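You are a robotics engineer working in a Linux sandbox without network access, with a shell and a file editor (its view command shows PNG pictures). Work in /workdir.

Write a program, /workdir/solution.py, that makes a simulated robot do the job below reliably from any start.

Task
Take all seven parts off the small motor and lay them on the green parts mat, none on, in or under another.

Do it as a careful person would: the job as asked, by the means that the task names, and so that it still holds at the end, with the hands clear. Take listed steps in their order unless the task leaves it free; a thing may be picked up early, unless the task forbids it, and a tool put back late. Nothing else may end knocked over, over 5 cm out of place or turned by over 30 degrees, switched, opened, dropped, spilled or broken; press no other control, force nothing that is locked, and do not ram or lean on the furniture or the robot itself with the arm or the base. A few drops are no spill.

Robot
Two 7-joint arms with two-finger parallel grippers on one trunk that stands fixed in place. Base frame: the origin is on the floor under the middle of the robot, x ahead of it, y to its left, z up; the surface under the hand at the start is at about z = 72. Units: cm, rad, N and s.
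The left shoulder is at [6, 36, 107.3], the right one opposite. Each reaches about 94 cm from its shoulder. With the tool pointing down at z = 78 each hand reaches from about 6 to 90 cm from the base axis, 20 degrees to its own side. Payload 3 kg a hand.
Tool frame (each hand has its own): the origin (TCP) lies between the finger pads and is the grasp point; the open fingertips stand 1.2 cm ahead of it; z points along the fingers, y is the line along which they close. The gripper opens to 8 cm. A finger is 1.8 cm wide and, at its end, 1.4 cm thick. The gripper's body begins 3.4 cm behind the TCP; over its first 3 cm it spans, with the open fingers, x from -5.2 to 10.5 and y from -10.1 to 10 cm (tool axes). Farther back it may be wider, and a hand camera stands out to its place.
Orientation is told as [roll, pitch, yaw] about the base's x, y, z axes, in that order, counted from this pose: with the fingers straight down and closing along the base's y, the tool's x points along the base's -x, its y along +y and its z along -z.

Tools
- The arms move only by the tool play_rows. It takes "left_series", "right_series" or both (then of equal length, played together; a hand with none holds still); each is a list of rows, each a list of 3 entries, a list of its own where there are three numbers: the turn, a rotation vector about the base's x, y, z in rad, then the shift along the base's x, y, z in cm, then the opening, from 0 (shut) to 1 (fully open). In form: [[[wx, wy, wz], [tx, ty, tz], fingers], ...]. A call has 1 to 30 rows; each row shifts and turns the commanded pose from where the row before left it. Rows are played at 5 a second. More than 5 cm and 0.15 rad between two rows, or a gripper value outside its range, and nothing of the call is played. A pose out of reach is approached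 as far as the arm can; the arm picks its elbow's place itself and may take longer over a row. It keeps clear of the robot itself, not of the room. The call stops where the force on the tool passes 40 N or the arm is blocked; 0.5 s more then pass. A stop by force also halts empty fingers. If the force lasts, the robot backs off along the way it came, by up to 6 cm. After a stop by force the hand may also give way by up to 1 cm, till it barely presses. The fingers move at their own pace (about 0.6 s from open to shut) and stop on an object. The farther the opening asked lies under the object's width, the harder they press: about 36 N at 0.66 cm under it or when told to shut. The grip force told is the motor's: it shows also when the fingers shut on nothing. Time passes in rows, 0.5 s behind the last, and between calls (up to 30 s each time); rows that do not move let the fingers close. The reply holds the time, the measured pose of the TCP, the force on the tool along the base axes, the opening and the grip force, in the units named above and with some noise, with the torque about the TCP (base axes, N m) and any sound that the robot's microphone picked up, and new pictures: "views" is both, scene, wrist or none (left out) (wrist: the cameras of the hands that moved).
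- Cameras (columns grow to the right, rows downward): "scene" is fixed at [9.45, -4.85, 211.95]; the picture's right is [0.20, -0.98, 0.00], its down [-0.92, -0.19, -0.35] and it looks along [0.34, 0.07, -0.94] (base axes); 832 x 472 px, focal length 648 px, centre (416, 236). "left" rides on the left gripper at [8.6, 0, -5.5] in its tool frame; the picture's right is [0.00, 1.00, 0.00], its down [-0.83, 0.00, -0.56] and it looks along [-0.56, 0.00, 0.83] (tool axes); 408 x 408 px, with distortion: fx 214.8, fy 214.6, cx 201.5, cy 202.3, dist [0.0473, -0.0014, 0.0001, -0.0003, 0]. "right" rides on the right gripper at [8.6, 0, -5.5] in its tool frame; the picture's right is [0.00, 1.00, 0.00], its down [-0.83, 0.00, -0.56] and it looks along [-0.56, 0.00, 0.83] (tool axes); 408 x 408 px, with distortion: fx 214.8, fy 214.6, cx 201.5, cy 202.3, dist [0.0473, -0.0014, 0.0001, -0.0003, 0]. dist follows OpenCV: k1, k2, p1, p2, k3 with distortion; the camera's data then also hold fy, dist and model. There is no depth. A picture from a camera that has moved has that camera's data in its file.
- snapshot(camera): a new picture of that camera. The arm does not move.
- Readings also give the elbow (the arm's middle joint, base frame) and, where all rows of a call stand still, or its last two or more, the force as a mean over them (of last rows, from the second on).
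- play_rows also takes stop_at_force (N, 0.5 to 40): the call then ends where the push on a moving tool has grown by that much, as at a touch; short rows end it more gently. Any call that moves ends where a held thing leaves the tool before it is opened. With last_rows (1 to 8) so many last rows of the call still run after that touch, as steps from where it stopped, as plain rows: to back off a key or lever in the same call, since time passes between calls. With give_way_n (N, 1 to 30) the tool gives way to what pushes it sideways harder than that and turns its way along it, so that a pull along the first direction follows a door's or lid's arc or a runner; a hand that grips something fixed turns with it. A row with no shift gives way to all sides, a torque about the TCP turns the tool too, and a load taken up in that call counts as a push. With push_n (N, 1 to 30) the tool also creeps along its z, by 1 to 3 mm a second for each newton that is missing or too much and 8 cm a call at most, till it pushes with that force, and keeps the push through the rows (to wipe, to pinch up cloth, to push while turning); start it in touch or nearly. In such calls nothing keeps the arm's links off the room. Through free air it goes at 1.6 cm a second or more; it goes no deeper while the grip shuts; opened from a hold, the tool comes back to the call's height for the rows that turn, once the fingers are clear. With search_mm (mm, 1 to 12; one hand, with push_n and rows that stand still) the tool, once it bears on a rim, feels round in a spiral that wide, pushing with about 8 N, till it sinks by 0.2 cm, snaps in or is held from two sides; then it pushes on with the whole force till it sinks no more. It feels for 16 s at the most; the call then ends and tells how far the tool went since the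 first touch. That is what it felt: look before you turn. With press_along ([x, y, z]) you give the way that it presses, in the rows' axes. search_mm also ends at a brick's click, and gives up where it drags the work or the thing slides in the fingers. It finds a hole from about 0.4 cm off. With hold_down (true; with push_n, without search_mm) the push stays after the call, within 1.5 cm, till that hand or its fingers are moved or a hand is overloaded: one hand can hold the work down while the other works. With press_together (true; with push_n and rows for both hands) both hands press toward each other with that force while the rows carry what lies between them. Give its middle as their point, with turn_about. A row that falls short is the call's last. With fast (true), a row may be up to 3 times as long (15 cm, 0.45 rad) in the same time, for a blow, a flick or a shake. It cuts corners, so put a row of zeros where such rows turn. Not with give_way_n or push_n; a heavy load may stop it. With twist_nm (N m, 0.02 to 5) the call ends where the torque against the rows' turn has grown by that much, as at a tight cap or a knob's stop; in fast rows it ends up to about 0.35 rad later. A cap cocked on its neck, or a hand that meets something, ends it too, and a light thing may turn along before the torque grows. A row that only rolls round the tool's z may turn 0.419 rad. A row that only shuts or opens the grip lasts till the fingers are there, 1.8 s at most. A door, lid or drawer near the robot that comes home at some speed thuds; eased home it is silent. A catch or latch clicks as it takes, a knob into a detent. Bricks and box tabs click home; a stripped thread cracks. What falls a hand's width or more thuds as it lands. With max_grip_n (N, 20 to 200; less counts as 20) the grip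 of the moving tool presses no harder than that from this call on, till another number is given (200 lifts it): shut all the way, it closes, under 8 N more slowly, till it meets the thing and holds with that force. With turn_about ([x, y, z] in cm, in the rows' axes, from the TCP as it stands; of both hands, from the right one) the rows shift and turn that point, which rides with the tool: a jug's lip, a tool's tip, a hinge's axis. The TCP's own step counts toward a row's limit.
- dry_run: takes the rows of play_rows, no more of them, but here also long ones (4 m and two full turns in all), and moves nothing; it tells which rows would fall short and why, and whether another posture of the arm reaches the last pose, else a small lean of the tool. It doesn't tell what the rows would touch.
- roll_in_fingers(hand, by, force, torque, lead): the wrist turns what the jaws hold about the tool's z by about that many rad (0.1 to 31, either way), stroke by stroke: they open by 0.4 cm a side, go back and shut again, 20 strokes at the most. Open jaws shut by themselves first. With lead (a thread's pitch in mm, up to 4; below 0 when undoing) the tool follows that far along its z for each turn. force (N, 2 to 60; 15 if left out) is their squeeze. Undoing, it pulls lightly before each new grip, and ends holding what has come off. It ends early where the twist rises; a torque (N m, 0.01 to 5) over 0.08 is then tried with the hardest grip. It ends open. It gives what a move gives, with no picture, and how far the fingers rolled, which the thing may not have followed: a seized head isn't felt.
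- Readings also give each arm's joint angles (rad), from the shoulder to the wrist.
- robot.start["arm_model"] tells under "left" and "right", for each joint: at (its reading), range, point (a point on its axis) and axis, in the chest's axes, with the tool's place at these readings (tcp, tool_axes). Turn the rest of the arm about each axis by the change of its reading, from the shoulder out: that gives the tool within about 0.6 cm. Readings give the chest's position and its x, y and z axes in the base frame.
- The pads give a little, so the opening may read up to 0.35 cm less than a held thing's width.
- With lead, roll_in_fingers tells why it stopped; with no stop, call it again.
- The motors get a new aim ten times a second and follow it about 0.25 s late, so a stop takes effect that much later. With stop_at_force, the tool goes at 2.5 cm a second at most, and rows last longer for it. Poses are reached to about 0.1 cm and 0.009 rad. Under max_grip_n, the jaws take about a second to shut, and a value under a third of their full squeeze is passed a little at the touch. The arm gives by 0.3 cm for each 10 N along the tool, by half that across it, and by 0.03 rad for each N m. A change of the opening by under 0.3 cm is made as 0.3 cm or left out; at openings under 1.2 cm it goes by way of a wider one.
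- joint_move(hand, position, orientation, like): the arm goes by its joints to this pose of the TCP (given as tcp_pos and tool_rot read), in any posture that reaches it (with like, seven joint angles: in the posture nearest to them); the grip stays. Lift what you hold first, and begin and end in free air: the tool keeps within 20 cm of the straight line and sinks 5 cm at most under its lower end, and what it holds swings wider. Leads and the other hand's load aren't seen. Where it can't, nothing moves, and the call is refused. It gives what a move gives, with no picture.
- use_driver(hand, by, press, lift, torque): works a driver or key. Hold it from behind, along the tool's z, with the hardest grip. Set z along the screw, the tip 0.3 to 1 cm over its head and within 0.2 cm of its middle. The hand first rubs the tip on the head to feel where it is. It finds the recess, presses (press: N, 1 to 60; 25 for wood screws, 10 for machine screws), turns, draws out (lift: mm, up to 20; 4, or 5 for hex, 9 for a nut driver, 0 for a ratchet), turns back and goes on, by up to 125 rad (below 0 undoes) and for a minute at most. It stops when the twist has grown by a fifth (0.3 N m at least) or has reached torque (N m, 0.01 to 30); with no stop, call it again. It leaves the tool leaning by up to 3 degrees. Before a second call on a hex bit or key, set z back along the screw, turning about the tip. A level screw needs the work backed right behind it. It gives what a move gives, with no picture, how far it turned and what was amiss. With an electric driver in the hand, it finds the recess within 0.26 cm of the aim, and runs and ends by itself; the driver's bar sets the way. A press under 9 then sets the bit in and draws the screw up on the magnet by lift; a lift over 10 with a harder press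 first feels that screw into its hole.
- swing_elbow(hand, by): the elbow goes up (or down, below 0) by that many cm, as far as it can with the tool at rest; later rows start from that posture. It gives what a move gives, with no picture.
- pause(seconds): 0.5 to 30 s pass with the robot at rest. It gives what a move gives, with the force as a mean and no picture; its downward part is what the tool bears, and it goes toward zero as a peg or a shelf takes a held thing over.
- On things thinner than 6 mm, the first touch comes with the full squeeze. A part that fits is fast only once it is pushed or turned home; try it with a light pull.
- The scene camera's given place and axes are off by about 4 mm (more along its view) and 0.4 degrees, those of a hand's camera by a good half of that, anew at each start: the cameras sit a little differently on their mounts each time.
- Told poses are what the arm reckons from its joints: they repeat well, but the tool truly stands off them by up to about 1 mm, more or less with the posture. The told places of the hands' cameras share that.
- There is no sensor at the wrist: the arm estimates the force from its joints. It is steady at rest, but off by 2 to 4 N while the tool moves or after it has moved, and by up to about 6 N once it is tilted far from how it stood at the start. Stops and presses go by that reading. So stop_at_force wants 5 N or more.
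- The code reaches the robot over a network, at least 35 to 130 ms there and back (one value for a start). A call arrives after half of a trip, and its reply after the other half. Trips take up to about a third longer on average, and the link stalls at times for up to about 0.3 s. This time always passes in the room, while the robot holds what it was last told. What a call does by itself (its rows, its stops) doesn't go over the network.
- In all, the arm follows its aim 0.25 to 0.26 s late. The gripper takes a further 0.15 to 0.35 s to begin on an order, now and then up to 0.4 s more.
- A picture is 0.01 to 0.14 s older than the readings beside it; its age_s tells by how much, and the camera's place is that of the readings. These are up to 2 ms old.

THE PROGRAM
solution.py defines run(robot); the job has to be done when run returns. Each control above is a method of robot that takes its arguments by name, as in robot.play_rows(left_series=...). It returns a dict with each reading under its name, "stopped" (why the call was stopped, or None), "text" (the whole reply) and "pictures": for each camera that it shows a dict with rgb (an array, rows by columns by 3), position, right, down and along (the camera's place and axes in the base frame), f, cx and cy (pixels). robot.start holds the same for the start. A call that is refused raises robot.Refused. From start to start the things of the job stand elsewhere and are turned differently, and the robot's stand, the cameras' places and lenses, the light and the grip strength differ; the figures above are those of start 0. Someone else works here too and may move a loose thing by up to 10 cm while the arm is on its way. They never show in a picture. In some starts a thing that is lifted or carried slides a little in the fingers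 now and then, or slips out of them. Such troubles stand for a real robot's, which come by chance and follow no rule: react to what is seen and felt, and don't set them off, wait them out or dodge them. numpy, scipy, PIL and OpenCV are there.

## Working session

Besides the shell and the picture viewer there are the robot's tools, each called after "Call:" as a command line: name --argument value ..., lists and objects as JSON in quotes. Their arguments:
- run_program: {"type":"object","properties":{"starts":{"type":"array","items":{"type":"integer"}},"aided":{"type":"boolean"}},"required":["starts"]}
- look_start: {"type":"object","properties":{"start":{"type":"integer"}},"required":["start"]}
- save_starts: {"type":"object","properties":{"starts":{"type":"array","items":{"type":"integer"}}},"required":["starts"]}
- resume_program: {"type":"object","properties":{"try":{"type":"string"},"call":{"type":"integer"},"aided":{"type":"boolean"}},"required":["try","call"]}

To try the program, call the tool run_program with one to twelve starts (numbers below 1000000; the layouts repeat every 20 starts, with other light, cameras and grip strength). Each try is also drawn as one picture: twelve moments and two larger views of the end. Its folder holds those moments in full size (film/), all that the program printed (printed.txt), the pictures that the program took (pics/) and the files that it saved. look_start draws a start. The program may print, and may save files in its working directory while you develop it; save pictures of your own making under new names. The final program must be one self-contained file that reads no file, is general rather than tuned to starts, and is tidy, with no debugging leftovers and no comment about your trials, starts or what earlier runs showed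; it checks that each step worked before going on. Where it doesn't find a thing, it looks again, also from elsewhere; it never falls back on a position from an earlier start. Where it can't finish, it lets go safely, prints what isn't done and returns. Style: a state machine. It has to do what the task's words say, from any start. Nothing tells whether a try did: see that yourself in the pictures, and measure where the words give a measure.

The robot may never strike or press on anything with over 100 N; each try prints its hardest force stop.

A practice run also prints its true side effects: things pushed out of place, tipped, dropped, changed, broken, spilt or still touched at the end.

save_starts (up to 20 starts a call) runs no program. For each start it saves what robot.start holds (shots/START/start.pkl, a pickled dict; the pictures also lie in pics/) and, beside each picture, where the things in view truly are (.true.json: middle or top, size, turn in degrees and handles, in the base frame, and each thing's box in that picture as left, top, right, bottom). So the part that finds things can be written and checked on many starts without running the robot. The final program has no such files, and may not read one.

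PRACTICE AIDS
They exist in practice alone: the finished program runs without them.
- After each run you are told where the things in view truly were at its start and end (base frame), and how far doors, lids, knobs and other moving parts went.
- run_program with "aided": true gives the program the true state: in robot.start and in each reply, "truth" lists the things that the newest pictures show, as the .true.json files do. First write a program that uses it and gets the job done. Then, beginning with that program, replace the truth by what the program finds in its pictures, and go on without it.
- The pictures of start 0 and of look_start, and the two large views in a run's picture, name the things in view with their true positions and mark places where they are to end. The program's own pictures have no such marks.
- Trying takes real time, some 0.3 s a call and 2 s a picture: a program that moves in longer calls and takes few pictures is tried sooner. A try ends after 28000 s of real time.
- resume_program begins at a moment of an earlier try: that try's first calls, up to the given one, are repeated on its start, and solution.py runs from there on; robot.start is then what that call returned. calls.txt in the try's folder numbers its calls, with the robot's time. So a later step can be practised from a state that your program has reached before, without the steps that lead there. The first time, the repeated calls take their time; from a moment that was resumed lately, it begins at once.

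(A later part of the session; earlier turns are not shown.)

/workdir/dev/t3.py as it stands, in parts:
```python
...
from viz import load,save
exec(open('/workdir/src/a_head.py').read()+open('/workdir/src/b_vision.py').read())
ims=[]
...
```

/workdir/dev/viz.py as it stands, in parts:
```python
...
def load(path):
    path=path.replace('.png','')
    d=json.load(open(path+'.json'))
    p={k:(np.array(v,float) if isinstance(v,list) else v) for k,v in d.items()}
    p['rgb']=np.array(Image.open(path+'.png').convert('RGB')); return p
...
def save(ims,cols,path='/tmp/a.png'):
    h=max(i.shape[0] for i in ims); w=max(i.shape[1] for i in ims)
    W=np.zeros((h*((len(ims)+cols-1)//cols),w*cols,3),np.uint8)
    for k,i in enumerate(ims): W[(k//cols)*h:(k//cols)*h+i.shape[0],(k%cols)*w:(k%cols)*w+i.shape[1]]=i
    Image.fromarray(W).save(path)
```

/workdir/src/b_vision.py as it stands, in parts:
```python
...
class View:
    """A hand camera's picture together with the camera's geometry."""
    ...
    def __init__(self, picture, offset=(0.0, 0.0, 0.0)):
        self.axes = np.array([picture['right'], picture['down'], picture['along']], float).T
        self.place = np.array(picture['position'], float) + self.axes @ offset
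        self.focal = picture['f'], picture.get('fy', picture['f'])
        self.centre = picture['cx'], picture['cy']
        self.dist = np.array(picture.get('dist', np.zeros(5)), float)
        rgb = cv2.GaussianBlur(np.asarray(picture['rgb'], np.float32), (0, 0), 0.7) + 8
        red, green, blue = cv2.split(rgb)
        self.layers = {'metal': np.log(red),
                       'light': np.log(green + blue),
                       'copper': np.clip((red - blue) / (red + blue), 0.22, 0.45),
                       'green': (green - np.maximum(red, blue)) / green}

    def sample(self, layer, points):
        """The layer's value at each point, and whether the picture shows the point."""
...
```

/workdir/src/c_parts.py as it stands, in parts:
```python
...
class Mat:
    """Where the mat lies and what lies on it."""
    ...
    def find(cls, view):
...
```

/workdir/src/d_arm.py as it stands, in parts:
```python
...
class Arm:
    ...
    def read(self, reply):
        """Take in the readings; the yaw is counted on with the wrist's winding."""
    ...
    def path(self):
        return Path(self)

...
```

View /tmp/a.png

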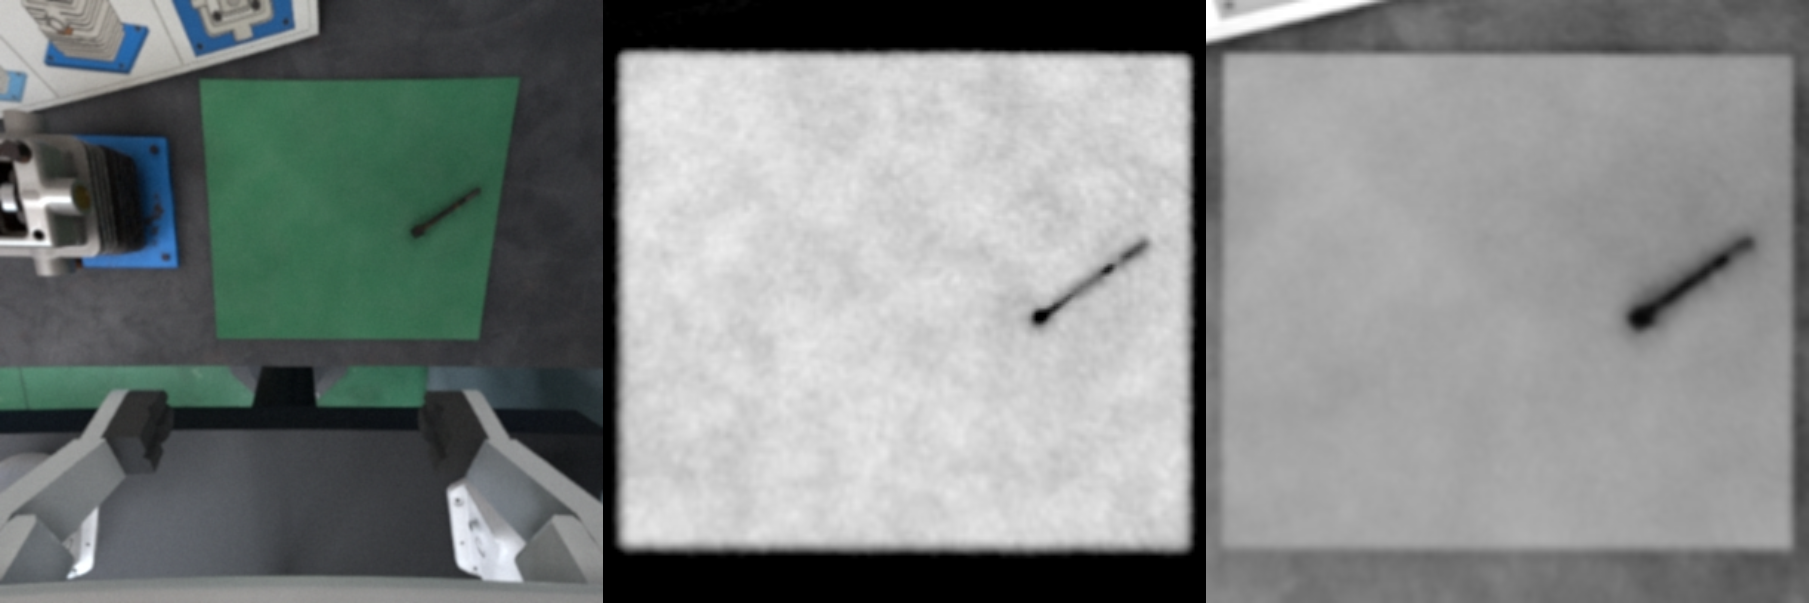

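```bash
cd /workdir; cat > /tmp/m2.py <<'E'
import sys,glob,json; sys.path.insert(0,'dev'); from viz import *
src=''.join(open(f'src/{n}').read() for n in ('a_head.py','b_vision.py','c_parts.py','d_arm.py','e_job.py')); exec(src)
def blobs(cov):
    out=[]
    for c in cv2.findContours(np.uint8(cov), cv2.RETR_EXTERNAL, cv2.CHAIN_APPROX_SIMPLE)[0]:
        mask=cv2.drawContours(np.zeros(cov.shape,np.uint8),[c],0,1,-1)>0
        w,l=sorted(np.multiply(cv2.minAreaRect(c)[1],.2)); a=mask.sum()*.04
        if a>.5: out.append((round(a),round(w,1),round(l,1)))
    return sorted(out)
for d in sorted(glob.glob('runs/02[04]_start*')):
    fs=[f for f in sorted(glob.glob(d+'/pics/*_left.json')) if abs(json.load(open(f))['position'][2]-116.4)<2.5]
    if not fs: continue
    p=load(fs[-1][:-5]); v=View(p); m=Mat.find(v)
    if not m: print(d,'no mat'); continue
    rgb=cv2.GaussianBlur(np.asarray(p['rgb'],np.float32),(0,0),.7); r,g,b=cv2.split(rgb)
    v.layers['ex']=g-(r+b)/2
    e=v.sample('ex',m.grid)[0]; gr=v.sample('green',m.grid)[0]
    e0=np.median(e[(m.margin>0)&~m.covered])
    print(d[5:],f'g {m.green:.2f} e0 {e0:.0f} noise {np.percentile(e[(m.margin>1)&(cv2.dilate(np.uint8(m.covered),np.ones((15,15)))==0)],.1)/e0:.2f}')
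    for name,cov in (('ratio.5',gr<.5*m.green),('ex.5',e<.5*e0),('ex.6',e<.6*e0)):
        print('    ',name,[tuple(map(float,x)) for x in blobs(cov&(m.margin>0))])
E
python /tmp/m2.py | sed 's/\.0,/,/g'
```

```text
020_start20 g 0.29 e0 32 noise 0.72
     ratio.5 [(7, 1.1, 9.6), (8, 1.3, 9.4), (8, 1.3, 9.5), (8, 1.3, 9.5), (95, 9.4, 12.2), (108, 9.8, 14.0), (164, 12.2, 16.2)]
     ex.5 [(10, 1.6, 9.8), (11, 1.6, 9.9), (11, 1.7, 10.0), (12, 1.7, 9.9), (89, 9, 11.8), (114, 10.2, 14.0), (170, 12.8, 16.2)]
     ex.6 [(12, 1.8, 10.0), (13, 1.8, 10.0), (14, 2, 10.0), (14, 2, 10.0), (91, 9, 12.0), (121, 10.5, 14.2), (179, 13.4, 16.2)]
020_start21 g 0.26 e0 35 noise 0.71
     ratio.5 [(6, 1.1, 9.1), (6, 1.1, 9.3), (6, 1.2, 9.3), (7, 1.1, 9.2), (95, 9.2, 12.0), (107, 9.4, 14.0), (163, 12.2, 16.2)]
     ex.5 [(10, 1.6, 9.6), (11, 1.6, 9.5), (11, 1.6, 9.8), (12, 1.7, 9.6), (90, 9, 11.8), (115, 10, 14.0), (169, 12.8, 16.2)]
     ex.6 [(12, 1.7, 9.8), (13, 1.8, 9.8), (14, 1.8, 10.0), (15, 2, 9.9), (92, 9, 12.0), (121, 10.4, 14.2), (177, 13.2, 16.2)]
020_start22 g 0.24 e0 30 noise 0.69
     ratio.5 [(7, 1.1, 9.3), (7, 1.1, 9.5), (7, 1.2, 9.3), (7, 1.3, 9.2), (94, 9.2, 12.0), (109, 9.8, 14.2), (163, 12.2, 16.2)]
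     ex.5 [(11, 1.6, 9.8), (11, 1.6, 9.8), (12, 1.7, 9.7), (12, 1.8, 9.9), (90, 9, 11.8), (117, 10.5, 14.2), (171, 12.8, 16.2)]
     ex.6 [(13, 1.7, 9.8), (13, 1.8, 9.9), (14, 2.1, 10.1), (15, 2.1, 10.0), (93, 9, 12.2), (125, 11, 14.4), (179, 13.4, 16.6)]
020_start23 g 0.30 e0 29 noise 0.72
     ratio.5 [(8, 1.3, 9.6), (8, 1.4, 9.6), (9, 1.4, 9.5), (9, 1.4, 9.5), (96, 9.2, 12.2), (109, 9.6, 14.2), (163, 12.2, 16.4)]
     ex.5 [(10, 1.6, 9.8), (11, 1.7, 9.8), (11, 1.7, 9.8), (12, 1.7, 9.9), (89, 9, 11.8), (115, 10.2, 14.2), (168, 12.8, 16.0)]
     ex.6 [(12, 1.8, 10.0), (13, 1.8, 10.0), (14, 2, 10.1), (15, 2, 10.0), (92, 9.2, 12.0), (122, 10.6, 14.2), (176, 13.2, 16.4)]
020_start24 g 0.30 e0 29 noise 0.70
     ratio.5 [(8, 1.2, 9.6), (8, 1.3, 9.4), (8, 1.3, 9.5), (8, 1.3, 9.6), (98, 9.4, 12.2), (112, 9.9, 14.2), (168, 12.4, 16.2)]
     ex.5 [(10, 1.4, 9.7), (11, 1.7, 9.8), (11, 1.7, 9.8), (11, 1.7, 9.9), (91, 9, 12.0), (117, 10.3, 14.2), (169, 12.6, 16.2)]
     ex.6 [(13, 1.7, 10.0), (13, 1.9, 10.0), (13, 2, 10.1), (14, 1.9, 10.0), (93, 9.2, 12.0), (124, 10.8, 14.2), (179, 13.4, 16.4)]
020_start25 g 0.31 e0 29 noise 0.83
     ratio.5 []
     ex.5 []
     ex.6 []
020_start26 g 0.26 e0 28 noise 0.72
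     ratio.5 [(6, 1.1, 9.3), (7, 1.1, 9.4), (7, 1.1, 9.5), (7, 1.3, 9.4), (97, 9.4, 12.0), (110, 9.8, 14.2), (164, 12.2, 16.4)]
     ex.5 [(11, 1.6, 9.8), (11, 1.6, 9.8), (11, 1.6, 9.9), (11, 1.7, 9.8), (91, 9, 12.0), (117, 10.3, 14.2), (170, 12.6, 16.4)]
     ex.6 [(13, 1.7, 9.9), (14, 1.8, 9.9), (14, 1.9, 10.1), (14, 2, 10.0), (94, 9.2, 12.0), (124, 10.7, 14.4), (178, 13.4, 16.5)]
020_start27 g 0.26 e0 29 noise 0.65
     ratio.5 [(8, 1.3, 9.5), (8, 1.3, 9.6), (8, 1.3, 9.6), (8, 1.4, 9.4), (93, 9, 12.0), (108, 9.6, 14.0), (161, 12, 16.2)]
     ex.5 [(11, 1.7, 9.8), (11, 1.7, 9.8), (12, 1.8, 9.8), (12, 1.8, 9.9), (89, 9, 11.6), (115, 10.2, 14.0), (169, 12.8, 16.2)]
     ex.6 [(13, 2, 10.1), (14, 1.8, 10.0), (14, 2, 10.2), (14, 2.1, 10.0), (91, 9, 12.0), (124, 10.6, 14.4), (179, 13.4, 16.4)]
020_start28 g 0.28 e0 41 noise 0.69
     ratio.5 [(8, 1.3, 9.5), (8, 1.3, 9.5), (8, 1.3, 9.5), (8, 1.3, 9.6), (93, 9, 12.2), (107, 9.6, 14.0), (161, 12, 16.2)]
     ex.5 [(11, 1.6, 9.9), (12, 1.7, 9.8), (12, 1.7, 9.9), (12, 1.7, 10.0), (88, 9, 11.8), (114, 10.2, 14.0), (168, 12.6, 16.0)]
     ex.6 [(13, 1.8, 10.0), (14, 1.8, 10.0), (14, 1.9, 10.2), (15, 2, 10.1), (91, 9, 11.8), (123, 10.7, 14.2), (177, 13.2, 16.2)]
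020_start29 g 0.29 e0 26 noise 0.72
     ratio.5 [(9, 1.5, 9.6), (9, 1.5, 9.6), (10, 1.5, 9.7), (10, 1.6, 9.7), (109, 9.8, 14.1), (164, 12.2, 15.8)]
     ex.5 [(10, 1.6, 9.8), (11, 1.6, 9.7), (11, 1.7, 9.7), (12, 1.8, 9.8), (288, 14.4, 27.6)]
     ex.6 [(12, 1.8, 9.8), (14, 1.9, 10.0), (14, 2, 10.0), (14, 2.1, 10.0), (305, 14.9, 27.7)]
020_start30 g 0.26 e0 30 noise 0.66
     ratio.5 [(7, 1, 9.5), (7, 1.2, 9.3), (7, 1.2, 9.4), (7, 1.2, 9.4), (94, 9.2, 12.2), (106, 9.6, 14.0), (161, 12, 16.2)]
     ex.5 [(10, 1.5, 9.7), (11, 1.5, 9.8), (12, 1.7, 10.0), (12, 1.8, 9.9), (89, 9, 11.8), (115, 10.2, 14.0), (166, 12.4, 16.2)]
     ex.6 [(12, 1.7, 10.0), (13, 1.9, 9.9), (15, 2, 10.1), (15, 2.1, 10.2), (91, 9, 12.0), (123, 10.8, 14.2), (173, 12.8, 16.4)]
020_start31 g 0.26 e0 28 noise 0.69
     ratio.5 [(7, 1.2, 9.3), (7, 1.3, 9.5), (8, 1.3, 9.5), (8, 1.4, 9.2), (97, 9.2, 12.2), (111, 9.8, 14.2), (165, 12.4, 16.2)]
     ex.5 [(10, 1.6, 9.8), (11, 1.7, 9.5), (11, 1.7, 9.8), (12, 1.8, 9.8), (92, 9.2, 11.8), (117, 10.2, 14.1), (171, 12.8, 16.2)]
     ex.6 [(13, 1.8, 9.9), (14, 1.8, 9.8), (14, 2.1, 10.0), (15, 2.1, 9.9), (94, 9.2, 12.2), (124, 10.7, 14.4), (179, 13.3, 16.5)]
024_start25 g 0.30 e0 26 noise 0.73
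     ratio.5 [(8, 1.3, 9.4), (8, 1.3, 9.5), (8, 1.3, 9.5), (8, 1.3, 9.6), (99, 9.4, 12.2), (112, 10, 14.4), (167, 12.2, 16.4)]
     ex.5 [(10, 1.4, 9.8), (11, 1.6, 9.6), (11, 1.7, 9.8), (11, 1.7, 9.9), (91, 9, 12.0), (117, 10.2, 14.2), (170, 12.8, 16.2)]
     ex.6 [(12, 1.7, 10.0), (14, 1.7, 9.9), (14, 2, 10.1), (15, 2.1, 10.1), (94, 9.2, 12.0), (123, 10.7, 14.4), (179, 13.2, 16.4)]
024_start29 g 0.31 e0 27 noise 0.82
     ratio.5 [(10, 1.5, 9.7)]
     ex.5 [(12, 1.7, 9.9)]
     ex.6 [(14, 2, 10.1)]
024_start32 g 0.28 e0 34 noise 0.68
     ratio.5 [(9, 1.4, 9.6), (9, 1.4, 9.6), (10, 1.4, 9.6), (10, 1.6, 9.8), (97, 9.4, 12.2), (113, 9.8, 14.2), (168, 12.4, 16.4)]
     ex.5 [(11, 1.7, 9.9), (12, 1.6, 9.9), (12, 1.7, 9.8), (12, 1.8, 10.0), (90, 9, 11.8), (118, 10.2, 14.2), (170, 12.6, 16.2)]
     ex.6 [(13, 1.8, 9.9), (14, 1.8, 9.9), (15, 2, 10.2), (15, 2.1, 10.0), (93, 9.2, 12.0), (123, 10.6, 14.2), (179, 13.4, 16.4)]
024_start33 g 0.25 e0 32 noise 0.70
     ratio.5 [(7, 1.1, 9.3), (7, 1.1, 9.3), (7, 1.1, 9.4), (8, 1.3, 9.4), (93, 9.2, 12.0), (105, 9.4, 14.0), (159, 12, 16.0)]
     ex.5 [(10, 1.6, 9.6), (11, 1.6, 9.6), (11, 1.7, 9.8), (12, 1.7, 9.8), (88, 9, 11.8), (113, 10.2, 13.8), (168, 12.8, 16.0)]
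     ex.6 [(12, 1.8, 9.9), (14, 1.8, 9.9), (14, 1.9, 10.1), (15, 2, 10.0), (90, 9, 11.8), (121, 10.6, 14.2), (176, 13.2, 16.2)]
024_start34 g 0.24 e0 26 noise 0.64
     ratio.5 [(7, 1.1, 9.5), (7, 1.2, 9.4), (7, 1.2, 9.5), (7, 1.3, 9.5), (92, 9, 12.0), (106, 9.6, 14.0), (159, 12.2, 16.0)]
     ex.5 [(11, 1.6, 9.9), (11, 1.6, 9.9), (12, 1.8, 10.0), (12, 1.8, 10.0), (90, 9, 11.8), (115, 10.2, 14.0), (166, 12.6, 16.2)]
     ex.6 [(12, 1.7, 10.0), (14, 1.9, 10.0), (15, 2, 10.3), (15, 2.2, 10.2), (91, 9, 12.0), (123, 10.8, 14.2), (175, 13, 16.2)]
024_start35 g 0.31 e0 46 noise 0.66
     ratio.5 [(8, 1.3, 9.6), (8, 1.3, 9.6), (8, 1.4, 9.6), (8, 1.4, 9.7), (97, 9.4, 12.2), (112, 9.8, 14.4), (166, 12.4, 16.4)]
     ex.5 [(11, 1.6, 9.8), (11, 1.6, 9.8), (12, 1.7, 9.9), (12, 1.7, 10.1), (90, 9, 11.8), (119, 10.4, 14.0), (175, 13, 16.4)]
     ex.6 [(13, 1.9, 10.1), (14, 1.8, 10.0), (15, 2, 10.0), (15, 2, 10.2), (92, 9, 12.0), (127, 11, 14.2), (183, 13.6, 16.4)]
024_start36 g 0.25 e0 30 noise 0.66
     ratio.5 [(7, 1.1, 9.5), (7, 1.2, 9.5), (7, 1.4, 9.7), (8, 1.3, 9.5), (95, 9.2, 12.2), (109, 9.6, 14.2), (163, 12.2, 16.4)]
     ex.5 [(10, 1.6, 9.9), (11, 1.6, 9.9), (11, 1.7, 10.0), (12, 1.7, 9.9), (90, 9, 11.8), (117, 10.2, 14.2), (173, 13, 16.4)]
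     ex.6 [(12, 1.7, 10.2), (13, 1.7, 10.0), (14, 2, 10.2), (15, 2.1, 10.0), (92, 9.2, 12.0), (124, 10.8, 14.2), (182, 13.6, 16.6)]
024_start37 g 0.27 e0 32 noise 0.67
     ratio.5 [(8, 1.3, 9.5), (8, 1.3, 9.5), (8, 1.3, 9.6), (8, 1.4, 9.5), (96, 9.4, 12.2), (110, 9.8, 14.0), (163, 12.2, 16.2)]
     ex.5 [(11, 1.6, 9.6), (12, 1.7, 9.8), (12, 1.7, 9.8), (12, 1.7, 9.8), (90, 9, 12.0), (116, 10.2, 14.0), (168, 12.8, 16.2)]
     ex.6 [(13, 1.7, 9.9), (14, 2, 9.8), (15, 2, 9.9), (15, 2.1, 10.0), (92, 9.2, 12.0), (124, 11, 14.4), (176, 13.2, 16.2)]
024_start38 g 0.24 e0 32 noise 0.81
     ratio.5 [(1, 0.5, 1.1), (1, 0.5, 1.7), (2, 0.9, 2.8)]
     ex.5 [(12, 1.6, 9.9)]
     ex.6 [(15, 1.8, 10.2)]
024_start39 g 0.27 e0 37 noise 0.69
     ratio.5 [(7, 1.1, 9.3), (7, 1.2, 9.4), (7, 1.2, 9.4), (7, 1.3, 9.3), (93, 9.2, 12.0), (106, 9.6, 14.0), (157, 12, 16.0)]
     ex.5 [(11, 1.6, 9.8), (11, 1.7, 9.8), (11, 1.7, 10.0), (12, 1.7, 9.8), (88, 8.8, 11.8), (113, 10.2, 14.0), (165, 12.6, 16.0)]
     ex.6 [(12, 1.8, 9.9), (14, 1.9, 9.8), (14, 1.9, 10.2), (14, 2.1, 10.0), (90, 9, 11.8), (120, 10.6, 14.0), (174, 13, 16.2)]
024_start40 g 0.26 e0 31 noise 0.71
     ratio.5 [(7, 1.3, 9.5), (8, 1.1, 9.5), (8, 1.1, 9.5), (8, 1.3, 9.4), (94, 9.2, 12.0), (107, 9.8, 14.0), (160, 12, 16.0)]
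     ex.5 [(11, 1.6, 9.8), (11, 1.7, 10.0), (12, 1.7, 9.8), (12, 1.8, 9.8), (90, 9, 11.8), (114, 10, 14.0), (168, 12.8, 16.0)]
     ex.6 [(13, 1.7, 9.9), (14, 1.8, 9.9), (14, 2, 10.0), (14, 2.1, 9.9), (91, 9, 11.8), (122, 10.6, 14.2), (176, 13.2, 16.2)]
024_start41 g 0.30 e0 45 noise 0.69
     ratio.5 [(8, 1.2, 9.5), (8, 1.3, 9.5), (8, 1.3, 9.6), (8, 1.4, 9.3), (96, 9.4, 12.2), (111, 9.8, 14.0), (165, 12.2, 16.4)]
     ex.5 [(10, 1.5, 9.8), (11, 1.6, 9.8), (12, 1.7, 9.8), (12, 1.7, 9.9), (88, 8.8, 11.8), (115, 10.2, 14.0), (169, 12.8, 16.2)]
     ex.6 [(13, 1.8, 9.9), (13, 1.8, 9.9), (14, 2, 10.2), (15, 2, 9.9), (90, 9, 11.8), (122, 10.8, 14.0), (179, 13.4, 16.4)]
```

```bash
cd /workdir; sed -i "s/for name,cov in .*/for name,cov in (('ex.35',e<.35*e0),('ex.42',e<.42*e0)):/" /tmp/m2.py; python /tmp/m2.py | sed 's/\.0,/,/g' | grep -A2 "start\(29\|38\|21\|35\|34\|33\)"
```

```text
020_start21 g 0.26 e0 35 noise 0.71
     ex.35 [(7, 1.3, 9.2), (7, 1.3, 9.4), (8, 1.3, 9.5), (8, 1.4, 9.3), (85, 8.6, 11.6), (106, 9.4, 13.8), (159, 12, 15.8)]
     ex.42 [(8, 1.4, 9.5), (9, 1.3, 9.5), (9, 1.4, 9.6), (9, 1.4, 9.6), (87, 9, 11.6), (110, 9.8, 13.8), (163, 12.4, 16.2)]
--
020_start29 g 0.29 e0 26 noise 0.72
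     ex.35 [(8, 1.3, 9.5), (8, 1.4, 9.5), (8, 1.4, 9.6), (9, 1.4, 9.5), (105, 9.7, 13.8), (159, 12, 15.6)]
     ex.42 [(9, 1.4, 9.6), (9, 1.5, 9.6), (10, 1.6, 9.6), (10, 1.6, 9.6), (109, 10, 13.8), (164, 12.4, 16.0)]
--
024_start29 g 0.31 e0 27 noise 0.82
     ex.35 [(9, 1.4, 9.6)]
     ex.42 [(10, 1.5, 9.7)]
--
024_start33 g 0.25 e0 32 noise 0.70
     ex.35 [(8, 1.4, 9.5), (8, 1.4, 9.6), (9, 1.3, 9.6), (9, 1.4, 9.5), (85, 8.8, 11.4), (105, 9.6, 13.8), (158, 12, 15.8)]
     ex.42 [(9, 1.4, 9.6), (10, 1.5, 9.6), (10, 1.6, 9.7), (10, 1.6, 9.8), (87, 8.8, 11.8), (109, 9.8, 13.8), (162, 12.4, 16.0)]
024_start34 g 0.24 e0 26 noise 0.64
     ex.35 [(8, 1.3, 9.6), (8, 1.3, 9.7), (9, 1.4, 9.8), (9, 1.5, 9.8), (84, 8.6, 11.8), (106, 9.6, 13.8), (159, 12, 16.0)]
     ex.42 [(9, 1.4, 9.7), (10, 1.6, 9.7), (10, 1.6, 9.9), (10, 1.7, 9.8), (86, 9, 11.8), (110, 9.8, 13.8), (161, 12.2, 16.0)]
024_start35 g 0.31 e0 46 noise 0.66
     ex.35 [(8, 1.3, 9.5), (8, 1.3, 9.5), (8, 1.4, 9.6), (8, 1.4, 9.8), (86, 8.9, 11.7), (108, 9.8, 13.8), (162, 12.4, 16.0)]
     ex.42 [(9, 1.3, 9.8), (9, 1.6, 9.8), (10, 1.6, 9.8), (10, 1.6, 9.8), (87, 9, 11.6), (114, 10, 14.0), (168, 12.8, 16.2)]
--
024_start38 g 0.24 e0 32 noise 0.81
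     ex.35 [(8, 1.3, 9.6)]
     ex.42 [(10, 1.6, 9.6)]
```

```bash
cd /workdir; grep -n "snap" runs/024_start39/log.txt | wc -l; ls runs/024_start39/pics/*_left.png | awk 'NR>=20' | tr '\n' ' '; grep -n "snap" runs/024_start39/log.txt | awk '{print NR, $0}' | sed -n '19,34p'; sed -n 281,330p runs/024_start39/log.txt | cut -c1-200
```

```text
32
runs/024_start39/pics/211_left.png runs/024_start39/pics/222_left.png runs/024_start39/pics/224_left.png runs/024_start39/pics/227_left.png runs/024_start39/pics/229_left.png runs/024_start39/pics/231_left.png runs/024_start39/pics/235_left.png runs/024_start39/pics/237_left.png runs/024_start39/pics/239_left.png runs/024_start39/pics/241_left.png runs/024_start39/pics/255_left.png runs/024_start39/pics/258_left.png runs/024_start39/pics/261_left.png runs/024_start39/pics/274_left.png 19 258:  [173] snap left
20 275:  [183] snap left
21 280:  [185] snap left
22 283:  [188] snap left
23 285:  [190] snap left
24 287:  [192] snap left
25 292:  [195] snap left
26 294:  [197] snap left
27 296:  [199] snap left
28 298:  [201] snap left
29 319:  [214] snap left
30 324:  [217] snap left
31 327:  [220] snap left
32 348:  [232] snap left
  [186] t=488.6 l play_7 p=[ 58.66  12.09 101.99] a=[-0.    0.01 -2.  ] w=7.94 F=[2. 0. 0.] q367=[-0.45  0.98 -1.62] 
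  [187] t=490.2 l joint0 p=[ 58.68  12.07 102.05] a=[-0.    0.01 -2.  ] w=7.94 F=[1. 0. 1.] q367=[-0.01  0.98 -1.57] 
  [188] snap left
  [189] t=492.2 l play_7 p=[ 58.59  12.13 101.95] a=[ 0.   -0.   -0.43] w=7.94 F=[ 0. -0. -0.] q367=[-0.08  0.97 -0.01] 
  [190] snap left
  [191] t=494.3 l play_7 p=[ 58.67  12.   102.  ] a=[-0.    0.    1.15] w=7.94 F=[ 1.  0. -0.] q367=[-0.16  0.97  1.55] 
  [192] snap left
    sweep draw_head 0.92 [58.57 12.08 84.6 ] yaw 0.1 tilt 1 [0.91 0.91 0.92 0.91] 16.6s
    sweep draw_head_underside 0.56 [57.2  12.13 84.69] yaw 63.6 tilt 16 [0.55 0.57 0.41 0.45] 9.1s
  [193] t=521.2 l play_3 p=[58.56 12.11 97.03] a=[ 0.01 -0.    1.15] w=7.94 F=[ 1. -0.  1.] q367=[-0.15  0.87  1.54] 
  [194] t=522.0 l play_1 p=[58.57 12.13 94.62] a=[-0.    0.    1.14] w=7.94 F=[ 0. -0.  1.] q367=[-0.15  0.8   1.53] 
  [195] snap left
  [196] t=524.1 l play_7 p=[58.52 12.06 94.54] a=[-0.    0.   -0.42] w=7.94 F=[ 0.  1. -0.] q367=[0.04 0.8  0.01] 
  [197] snap left
  [198] t=526.2 l play_7 p=[58.62 12.09 94.63] a=[ 0.  0. -2.] w=7.94 F=[ 0.  1. -0.] q367=[ 0.15  0.8  -1.54] 
  [199] snap left
  [200] t=528.2 l play_7 p=[58.57 12.06 94.62] a=[-0.   -0.    2.71] w=7.94 F=[ 2.  1. -1.] q367=[ 0.35  0.81 -3.06] 
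  [201] snap left
    sweep draw_head 0.91 [58.58 12.06 84.6 ] yaw 0.2 tilt 1 [0.9  0.91 0.9  0.9 ] 7.3s
    sweep draw_head_underside 0.52 [57.32 12.13 84.82] yaw 49.0 tilt 15 [0.42 0.39 0.54 0.49] 4.2s
== plan_move finned head
    possible_grips 32 0.0s
    PLAN [ 0.05 -3.45  0.3 ] w 2.2 place [58.64  8.61 84.88] angles [-0.    0.59 -3.14] hang 4.8 spot [ 62.38 -10.02  72.4 ] turn -0.00
== grasp finned head
  [204] t=543.8 l play_10 p=[58.64  8.61 97.  ] a=[ 0.    0.59 -3.13] w=2.79 F=[ 2.  1. -2.] q367=[ 0.1   0.3  -1.75] 
  [205] t=545.0 l play_3 p=[58.69  8.58 88.36] a=[-0.01  0.59  3.14] w=2.79 F=[ 1.  1. -1.] q367=[ 0.01  0.24 -1.36] 
  [206] t=548.0 l play_12 p=[58.63  8.58 85.37] a=[-0.01  0.59  3.14] w=2.79 F=[ 2.  1. -1.] q367=[-0.01  0.23 -1.23]  STOP=stopped in row 12 (left hand): the force on the tool changed by as much as w
  [207] t=549.2 l play_1 p=[58.64  8.6  85.39] a=[-0.01  0.59  3.14] w=2.17 F=[ 1.  2. -1.] q367=[-0.01  0.23 -1.23] 
== lay_part finned head
  [208] t=552.4 l play_13 p=[ 62.45 -13.47  79.27] a=[-0.    0.59 -3.14] w=2.17 F=[ 2.  0. -8.] q367=[ 0.14  0.52 -1.46] 
      TRUE head [ 62.4 -10.1  76.2] yaw -90.0 tilt 0
  [209] t=554.5 l play_20 p=[ 62.42 -13.56  77.66] a=[-0.01  0.59  3.14] w=2.17 F=[ 1.  2. -8.] q367=[ 0.13  0.52 -1.45]  STOP=stopped in row 8 (left hand): the force on the tool changed by as much as
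      TRUE head [ 62.4 -10.2  74.7] yaw -90.0 tilt 0
  [210] t=555.8 l play_1 p=[ 62.51 -13.45  77.72] a=[-0.01  0.59  3.14] w=3.07 F=[ 2.  1. -0.] q367=[ 0.13  0.52 -1.45] 
  [211] t=556.8 l play_2 p=[ 62.41 -13.43  81.5 ] a=[-0.01  0.59  3.14] w=3.07 F=[ 2.  0. -2.] q367=[ 0.16  0.55 -1.5 ] 
== check_mat finned head
  [212] t=560.1 l play_10 p=[ 50.3  -13.49 108.33] a=[0.01 0.37 3.14] w=7.97 F=[ 2.  0. -0.] q367=[ 0.5   0.94 -1.96] 
  [213] t=562.1 l joint0 p=[ 50.31 -13.46 108.3 ] a=[0.01 0.36 3.14] w=7.97 F=[ 1.  1. -1.] q367=[-0.24  0.88 -2.09] 
  [214] snap left
    missing [ 56.47 -20.45  72.4 ] yaw 0.0 tilt 0 [('bolt', [65.7, -23.6], 7), ('bolt', [62.8, -26.9], 7), ('bolt', [59.8, -29.4], 8), ('casting', [62.8, -9.9], 160), ('bolt', [57.1, -32.2], 7), ('cas
== find_part gasket
  [215] t=564.6 l play_9 p=[58.57 12.08 97.08] a=[ 0.    0.   -2.78] w=7.97 F=[ 1. -0.  1.] q367=[-0.33  0.86 -2.41] 
  [216] t=565.7 l play_2 p=[58.72 12.07 90.06] a=[-0.01  0.   -2.79] w=7.97 F=[1. 0. 1.] q367=[-0.35  0.72 -2.48] 
  [217] snap left
  [218] t=568.5 l play_11 p=[58.61 12.05 90.25] a=[ 0.   -0.    0.36] w=7.97 F=[ 2.  2. -0.] q367=[-0.87  0.79  0.44] 
  [219] t=570.4 l joint0 p=[58.63 12.09 90.28] a=[ 0.   -0.    0.36] w=7.97 F=[1. 2. 0.] q367=[-0.17  0.71  0.74] 
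  [220] snap left
    match 0.86 [58.7  11.94 80.34] yaw 0.2 tilt 0 0.1s
    match 0.87 [58.69 11.98 80.22] yaw 0.0 tilt 0 0.1s
== plan_move gasket
```

```bash
cd /workdir; cat > /tmp/m3.py <<'E'
import sys; sys.path.insert(0,'dev'); from viz import *
ims=[top(load(f'runs/024_start39/pics/{n}_left'),[58.6,12,84.6],8,res=45,gain=1.4) for n in (235,237,239,241)]
save(ims,2)
E
python /tmp/m3.py
```

```text
(no output)
```

View /tmp/a.png

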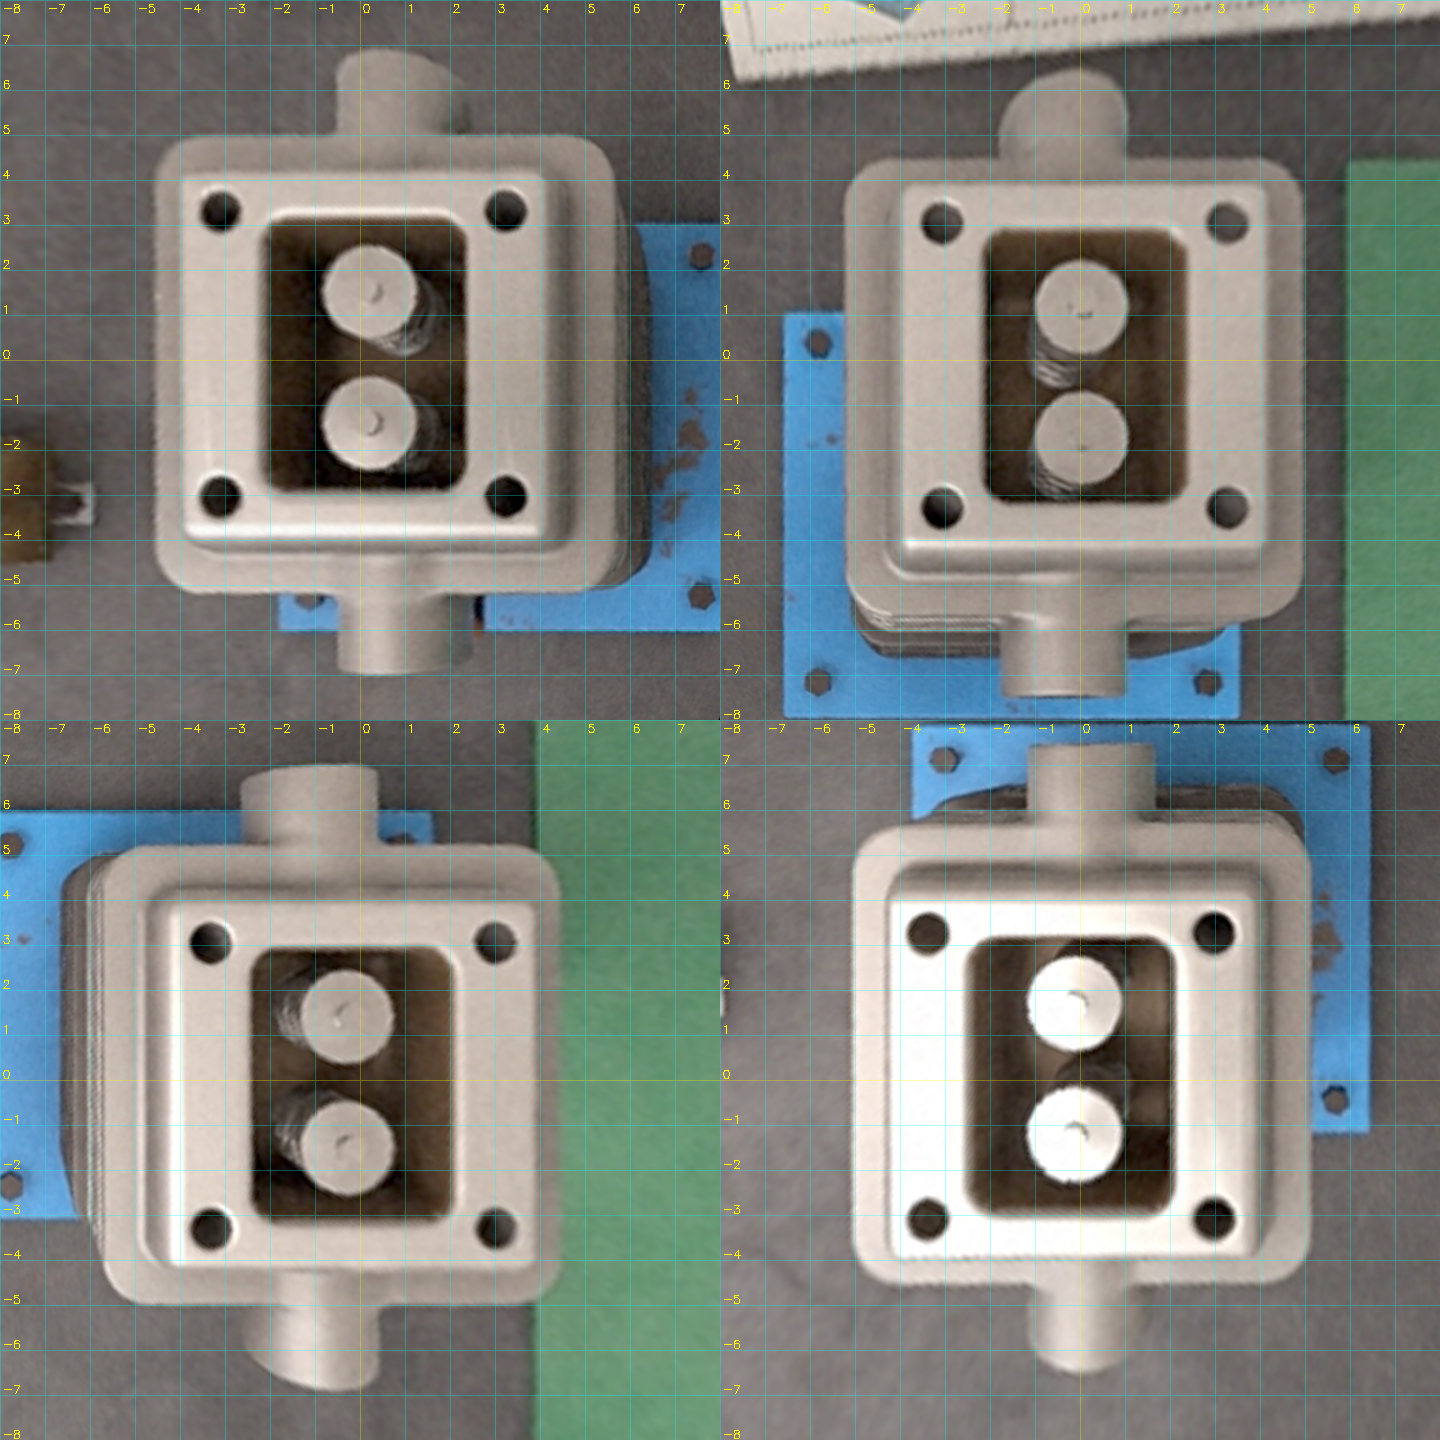

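```bash
cd /workdir; for d in runs/024_start*; do echo "$d $(grep -m1 'TRUE head' $d/log.txt | cut -c16-45)"; grep -A5 "== grasp \(finned\|cam\|gasket\)" $d/log.txt | grep -B1 "play_1 .*w=\(0.9\|1.0\|2.1\|2.2\|2.[45]\)" | grep -v "^--" | sed 's/a=.*w=/w=/; s/q367=[^]]*]//' | cut -c1-110 | paste - - | cut -c1-200; done
```

```text
runs/024_start25  [48.6 22.  82.4] yaw -90.0 ti
  [159] t=446.9 l play_12 p=[44.61 22.07 86.95] w=1.82 F=[ 0. -1.  0.]  	  [160] t=448.1 l play_1 p=[44.65 22.07 86.87] w=0.99 F=[ 1. -1.  1.]  
  [176] t=478.2 l play_12 p=[48.7  25.42 85.42] w=2.82 F=[-0.  2. -1.]   STOP=stopped in row 12 (left hand): t	  [177] t=479.4 l play_1 p=[48.7  25.38 85.43] w=2.18 F=[-1. -0. -0.]  
  [194] t=506.1 l play_12 p=[42.36 21.98 80.69] w=3.81 F=[ 1.  2. -1.]  	  [195] t=507.5 l play_1 p=[42.35 21.98 80.71] w=2.56 F=[ 1.  1. -1.]  
runs/024_start29  [43.6 17.  82.4] yaw -90.0 ti
runs/024_start32  [58.6 17.  82.4] yaw -90.0 ti
  [160] t=452.8 l play_12 p=[54.67 17.02 86.85] w=1.85 F=[1. 1. 1.]  	  [161] t=454.0 l play_1 p=[54.67 17.03 86.85] w=0.98 F=[1. 1. 0.]  
  [178] t=485.7 l play_12 p=[58.6  20.54 85.21] w=2.76 F=[0. 0. 0.]   STOP=stopped in row 12 (left hand): the 	  [179] t=486.9 l play_1 p=[58.58 20.44 85.24] w=2.2 F=[-0. -1.  1.]  
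  [198] t=517.8 l play_12 p=[52.34 16.97 80.7 ] w=3.81 F=[1. 0. 1.]  	  [199] t=519.2 l play_1 p=[52.31 16.99 80.63] w=2.52 F=[ 1. -0. -0.]  
runs/024_start33  [58.6 17.  82.4] yaw -90.0 ti
  [162] t=445.9 l play_12 p=[54.81 17.13 86.97] w=1.77 F=[ 1. -0.  2.]  	  [163] t=447.0 l play_1 p=[54.8  17.13 86.98] w=0.99 F=[-0. -1.  2.]  
  [180] t=477.2 l play_12 p=[58.69 20.62 85.3 ] w=2.77 F=[ 1. -2.  1.]   STOP=stopped in row 12 (left hand): t	  [181] t=478.1 l play_1 p=[58.63 20.59 85.32] w=2.18 F=[ 1. -4.  1.]  
  [200] t=507.4 l play_12 p=[52.31 17.01 80.81] w=3.83 F=[ 0. -0.  2.]  	  [201] t=509.1 l play_1 p=[52.32 17.   80.81] w=2.53 F=[ 0. -0.  2.]  
runs/024_start34  [48.6 12.  82.4] yaw -90.0 ti
  [166] t=449.8 l play_12 p=[44.58 12.04 86.93] w=1.84 F=[ 0. -1.  0.]  	  [167] t=450.9 l play_1 p=[44.59 12.01 86.95] w=0.99 F=[-1. -2. -0.]  
  [183] t=480.2 l play_12 p=[48.5  15.42 85.29] w=2.77 F=[-0. -1. -0.]   STOP=stopped in row 12 (left hand): t	  [184] t=481.2 l play_1 p=[48.49 15.39 85.31] w=2.17 F=[ 0. -3. -1.]  
  [202] t=508.9 l play_12 p=[42.13 12.03 80.77] w=3.76 F=[-1. -3. -0.]  	  [203] t=510.4 l play_1 p=[42.13 12.03 80.77] w=2.53 F=[-1. -3. -0.]  
runs/024_start35  [58.6 22.  82.4] yaw -90.0 ti
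  [160] t=461.5 l play_12 p=[54.55 22.1  86.83] w=1.79 F=[-1. -1.  2.]  	  [161] t=462.8 l play_1 p=[54.55 22.1  86.85] w=1.01 F=[0. 0. 2.]  
  [178] t=495.7 l play_12 p=[58.62 25.49 85.3 ] w=2.83 F=[ 0. -1.  1.]   STOP=stopped in row 12 (left hand): t	  [179] t=497.0 l play_1 p=[58.59 25.5  85.32] w=2.18 F=[-1. -3.  1.]  
  [196] t=526.4 l play_12 p=[52.25 22.22 80.69] w=3.78 F=[-1. -0.  1.]  	  [197] t=527.9 l play_1 p=[52.25 22.23 80.68] w=2.55 F=[-1. -0.  2.]  
runs/024_start36  [53.6 22.  82.4] yaw -90.0 ti
  [163] t=458.9 l play_12 p=[49.72 22.03 86.91] w=1.8 F=[-1.  0. -1.]  	  [164] t=460.1 l play_1 p=[49.71 22.02 86.92] w=0.98 F=[-2.  0.  0.]  
  [180] t=489.9 l play_12 p=[53.73 25.47 85.37] w=2.82 F=[0. 2. 1.]   STOP=stopped in row 12 (left hand): the 	  [181] t=491.3 l play_1 p=[53.71 25.44 85.37] w=2.18 F=[ 0.  0. -0.]  
  [199] t=519.7 l play_12 p=[47.27 22.16 80.76] w=3.83 F=[-0.  0. -0.]  	  [200] t=521.5 l play_1 p=[47.27 22.17 80.77] w=2.54 F=[-0.  0. -0.]  
runs/024_start37  [58.6 22.  82.4] yaw -90.0 ti
  [161] t=447.5 l play_12 p=[54.54 21.92 86.97] w=1.82 F=[-0. -2.  2.]  	  [162] t=448.6 l play_1 p=[54.55 21.92 86.99] w=1.0 F=[ 0. -2.  1.]  
  [179] t=480.4 l play_12 p=[58.62 25.39 85.33] w=2.82 F=[0. 0. 2.]   STOP=stopped in row 12 (left hand): the 	  [180] t=481.6 l play_1 p=[58.6  25.32 85.35] w=2.19 F=[ 1. -3.  1.]  
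  [197] t=509.9 l play_12 p=[52.31 21.97 80.77] w=3.76 F=[ 0. -1.  1.]  	  [198] t=511.3 l play_1 p=[52.31 21.98 80.76] w=2.53 F=[-0. -1.  1.]  
runs/024_start38  [48.6 22.  82.4] yaw -90.0 ti
runs/024_start39  [58.6 12.  82.4] yaw -90.0 ti
  [160] t=443.9 l play_12 p=[54.67 12.1  86.89] w=1.83 F=[ 1. -1.  0.]  	  [161] t=445.0 l play_1 p=[54.68 12.1  86.91] w=0.99 F=[-0.  1.  1.]  
  [206] t=548.0 l play_12 p=[58.63  8.58 85.37] w=2.79 F=[ 2.  1. -1.]   STOP=stopped in row 12 (left hand): t	  [207] t=549.2 l play_1 p=[58.64  8.6  85.39] w=2.17 F=[ 1.  2. -1.]  
  [225] t=577.9 l play_12 p=[52.22 11.93 80.68] w=3.78 F=[1. 1. 1.]  	  [226] t=579.6 l play_1 p=[52.29 11.86 80.66] w=2.57 F=[1. 1. 1.]  
runs/024_start40  [58.6 17.  82.4] yaw -90.0 ti
  [166] t=450.0 l play_12 p=[54.66 17.06 86.93] w=1.85 F=[ 0.  0. -0.]  	  [167] t=451.1 l play_1 p=[54.65 17.06 86.94] w=0.98 F=[-2.  1.  0.]  
  [184] t=481.8 l play_12 p=[58.78 20.49 85.42] w=2.83 F=[1. 1. 0.]   STOP=stopped in row 12 (left hand): the 	  [185] t=483.0 l play_1 p=[58.76 20.44 85.43] w=2.18 F=[-0.  1.  1.]  
  [204] t=511.9 l play_12 p=[52.28 17.01 80.74] w=3.82 F=[-2.  0.  0.]  	  [205] t=513.5 l play_1 p=[52.28 17.01 80.75] w=2.57 F=[-1.  0.  0.]  
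runs/024_start41  [63.6 17.  82.4] yaw -90.0 ti
  [164] t=464.5 l play_12 p=[59.79 17.07 86.92] w=1.82 F=[-1. -1.  1.]  	  [165] t=465.7 l play_1 p=[59.77 17.06 86.92] w=0.98 F=[-2. -1.  3.]  
  [182] t=498.3 l play_12 p=[63.72 20.44 85.39] w=2.83 F=[-1. -1.  1.]   STOP=stopped in row 12 (left hand): t	  [183] t=499.6 l play_1 p=[63.78 20.49 85.42] w=2.2 F=[ 0. -1. -0.]  
  [201] t=529.2 l play_12 p=[57.34 17.1  80.81] w=3.85 F=[-2. -0.  1.]  	  [202] t=530.9 l play_1 p=[57.34 17.11 80.81] w=2.52 F=[-2. -0.  1.]  
```

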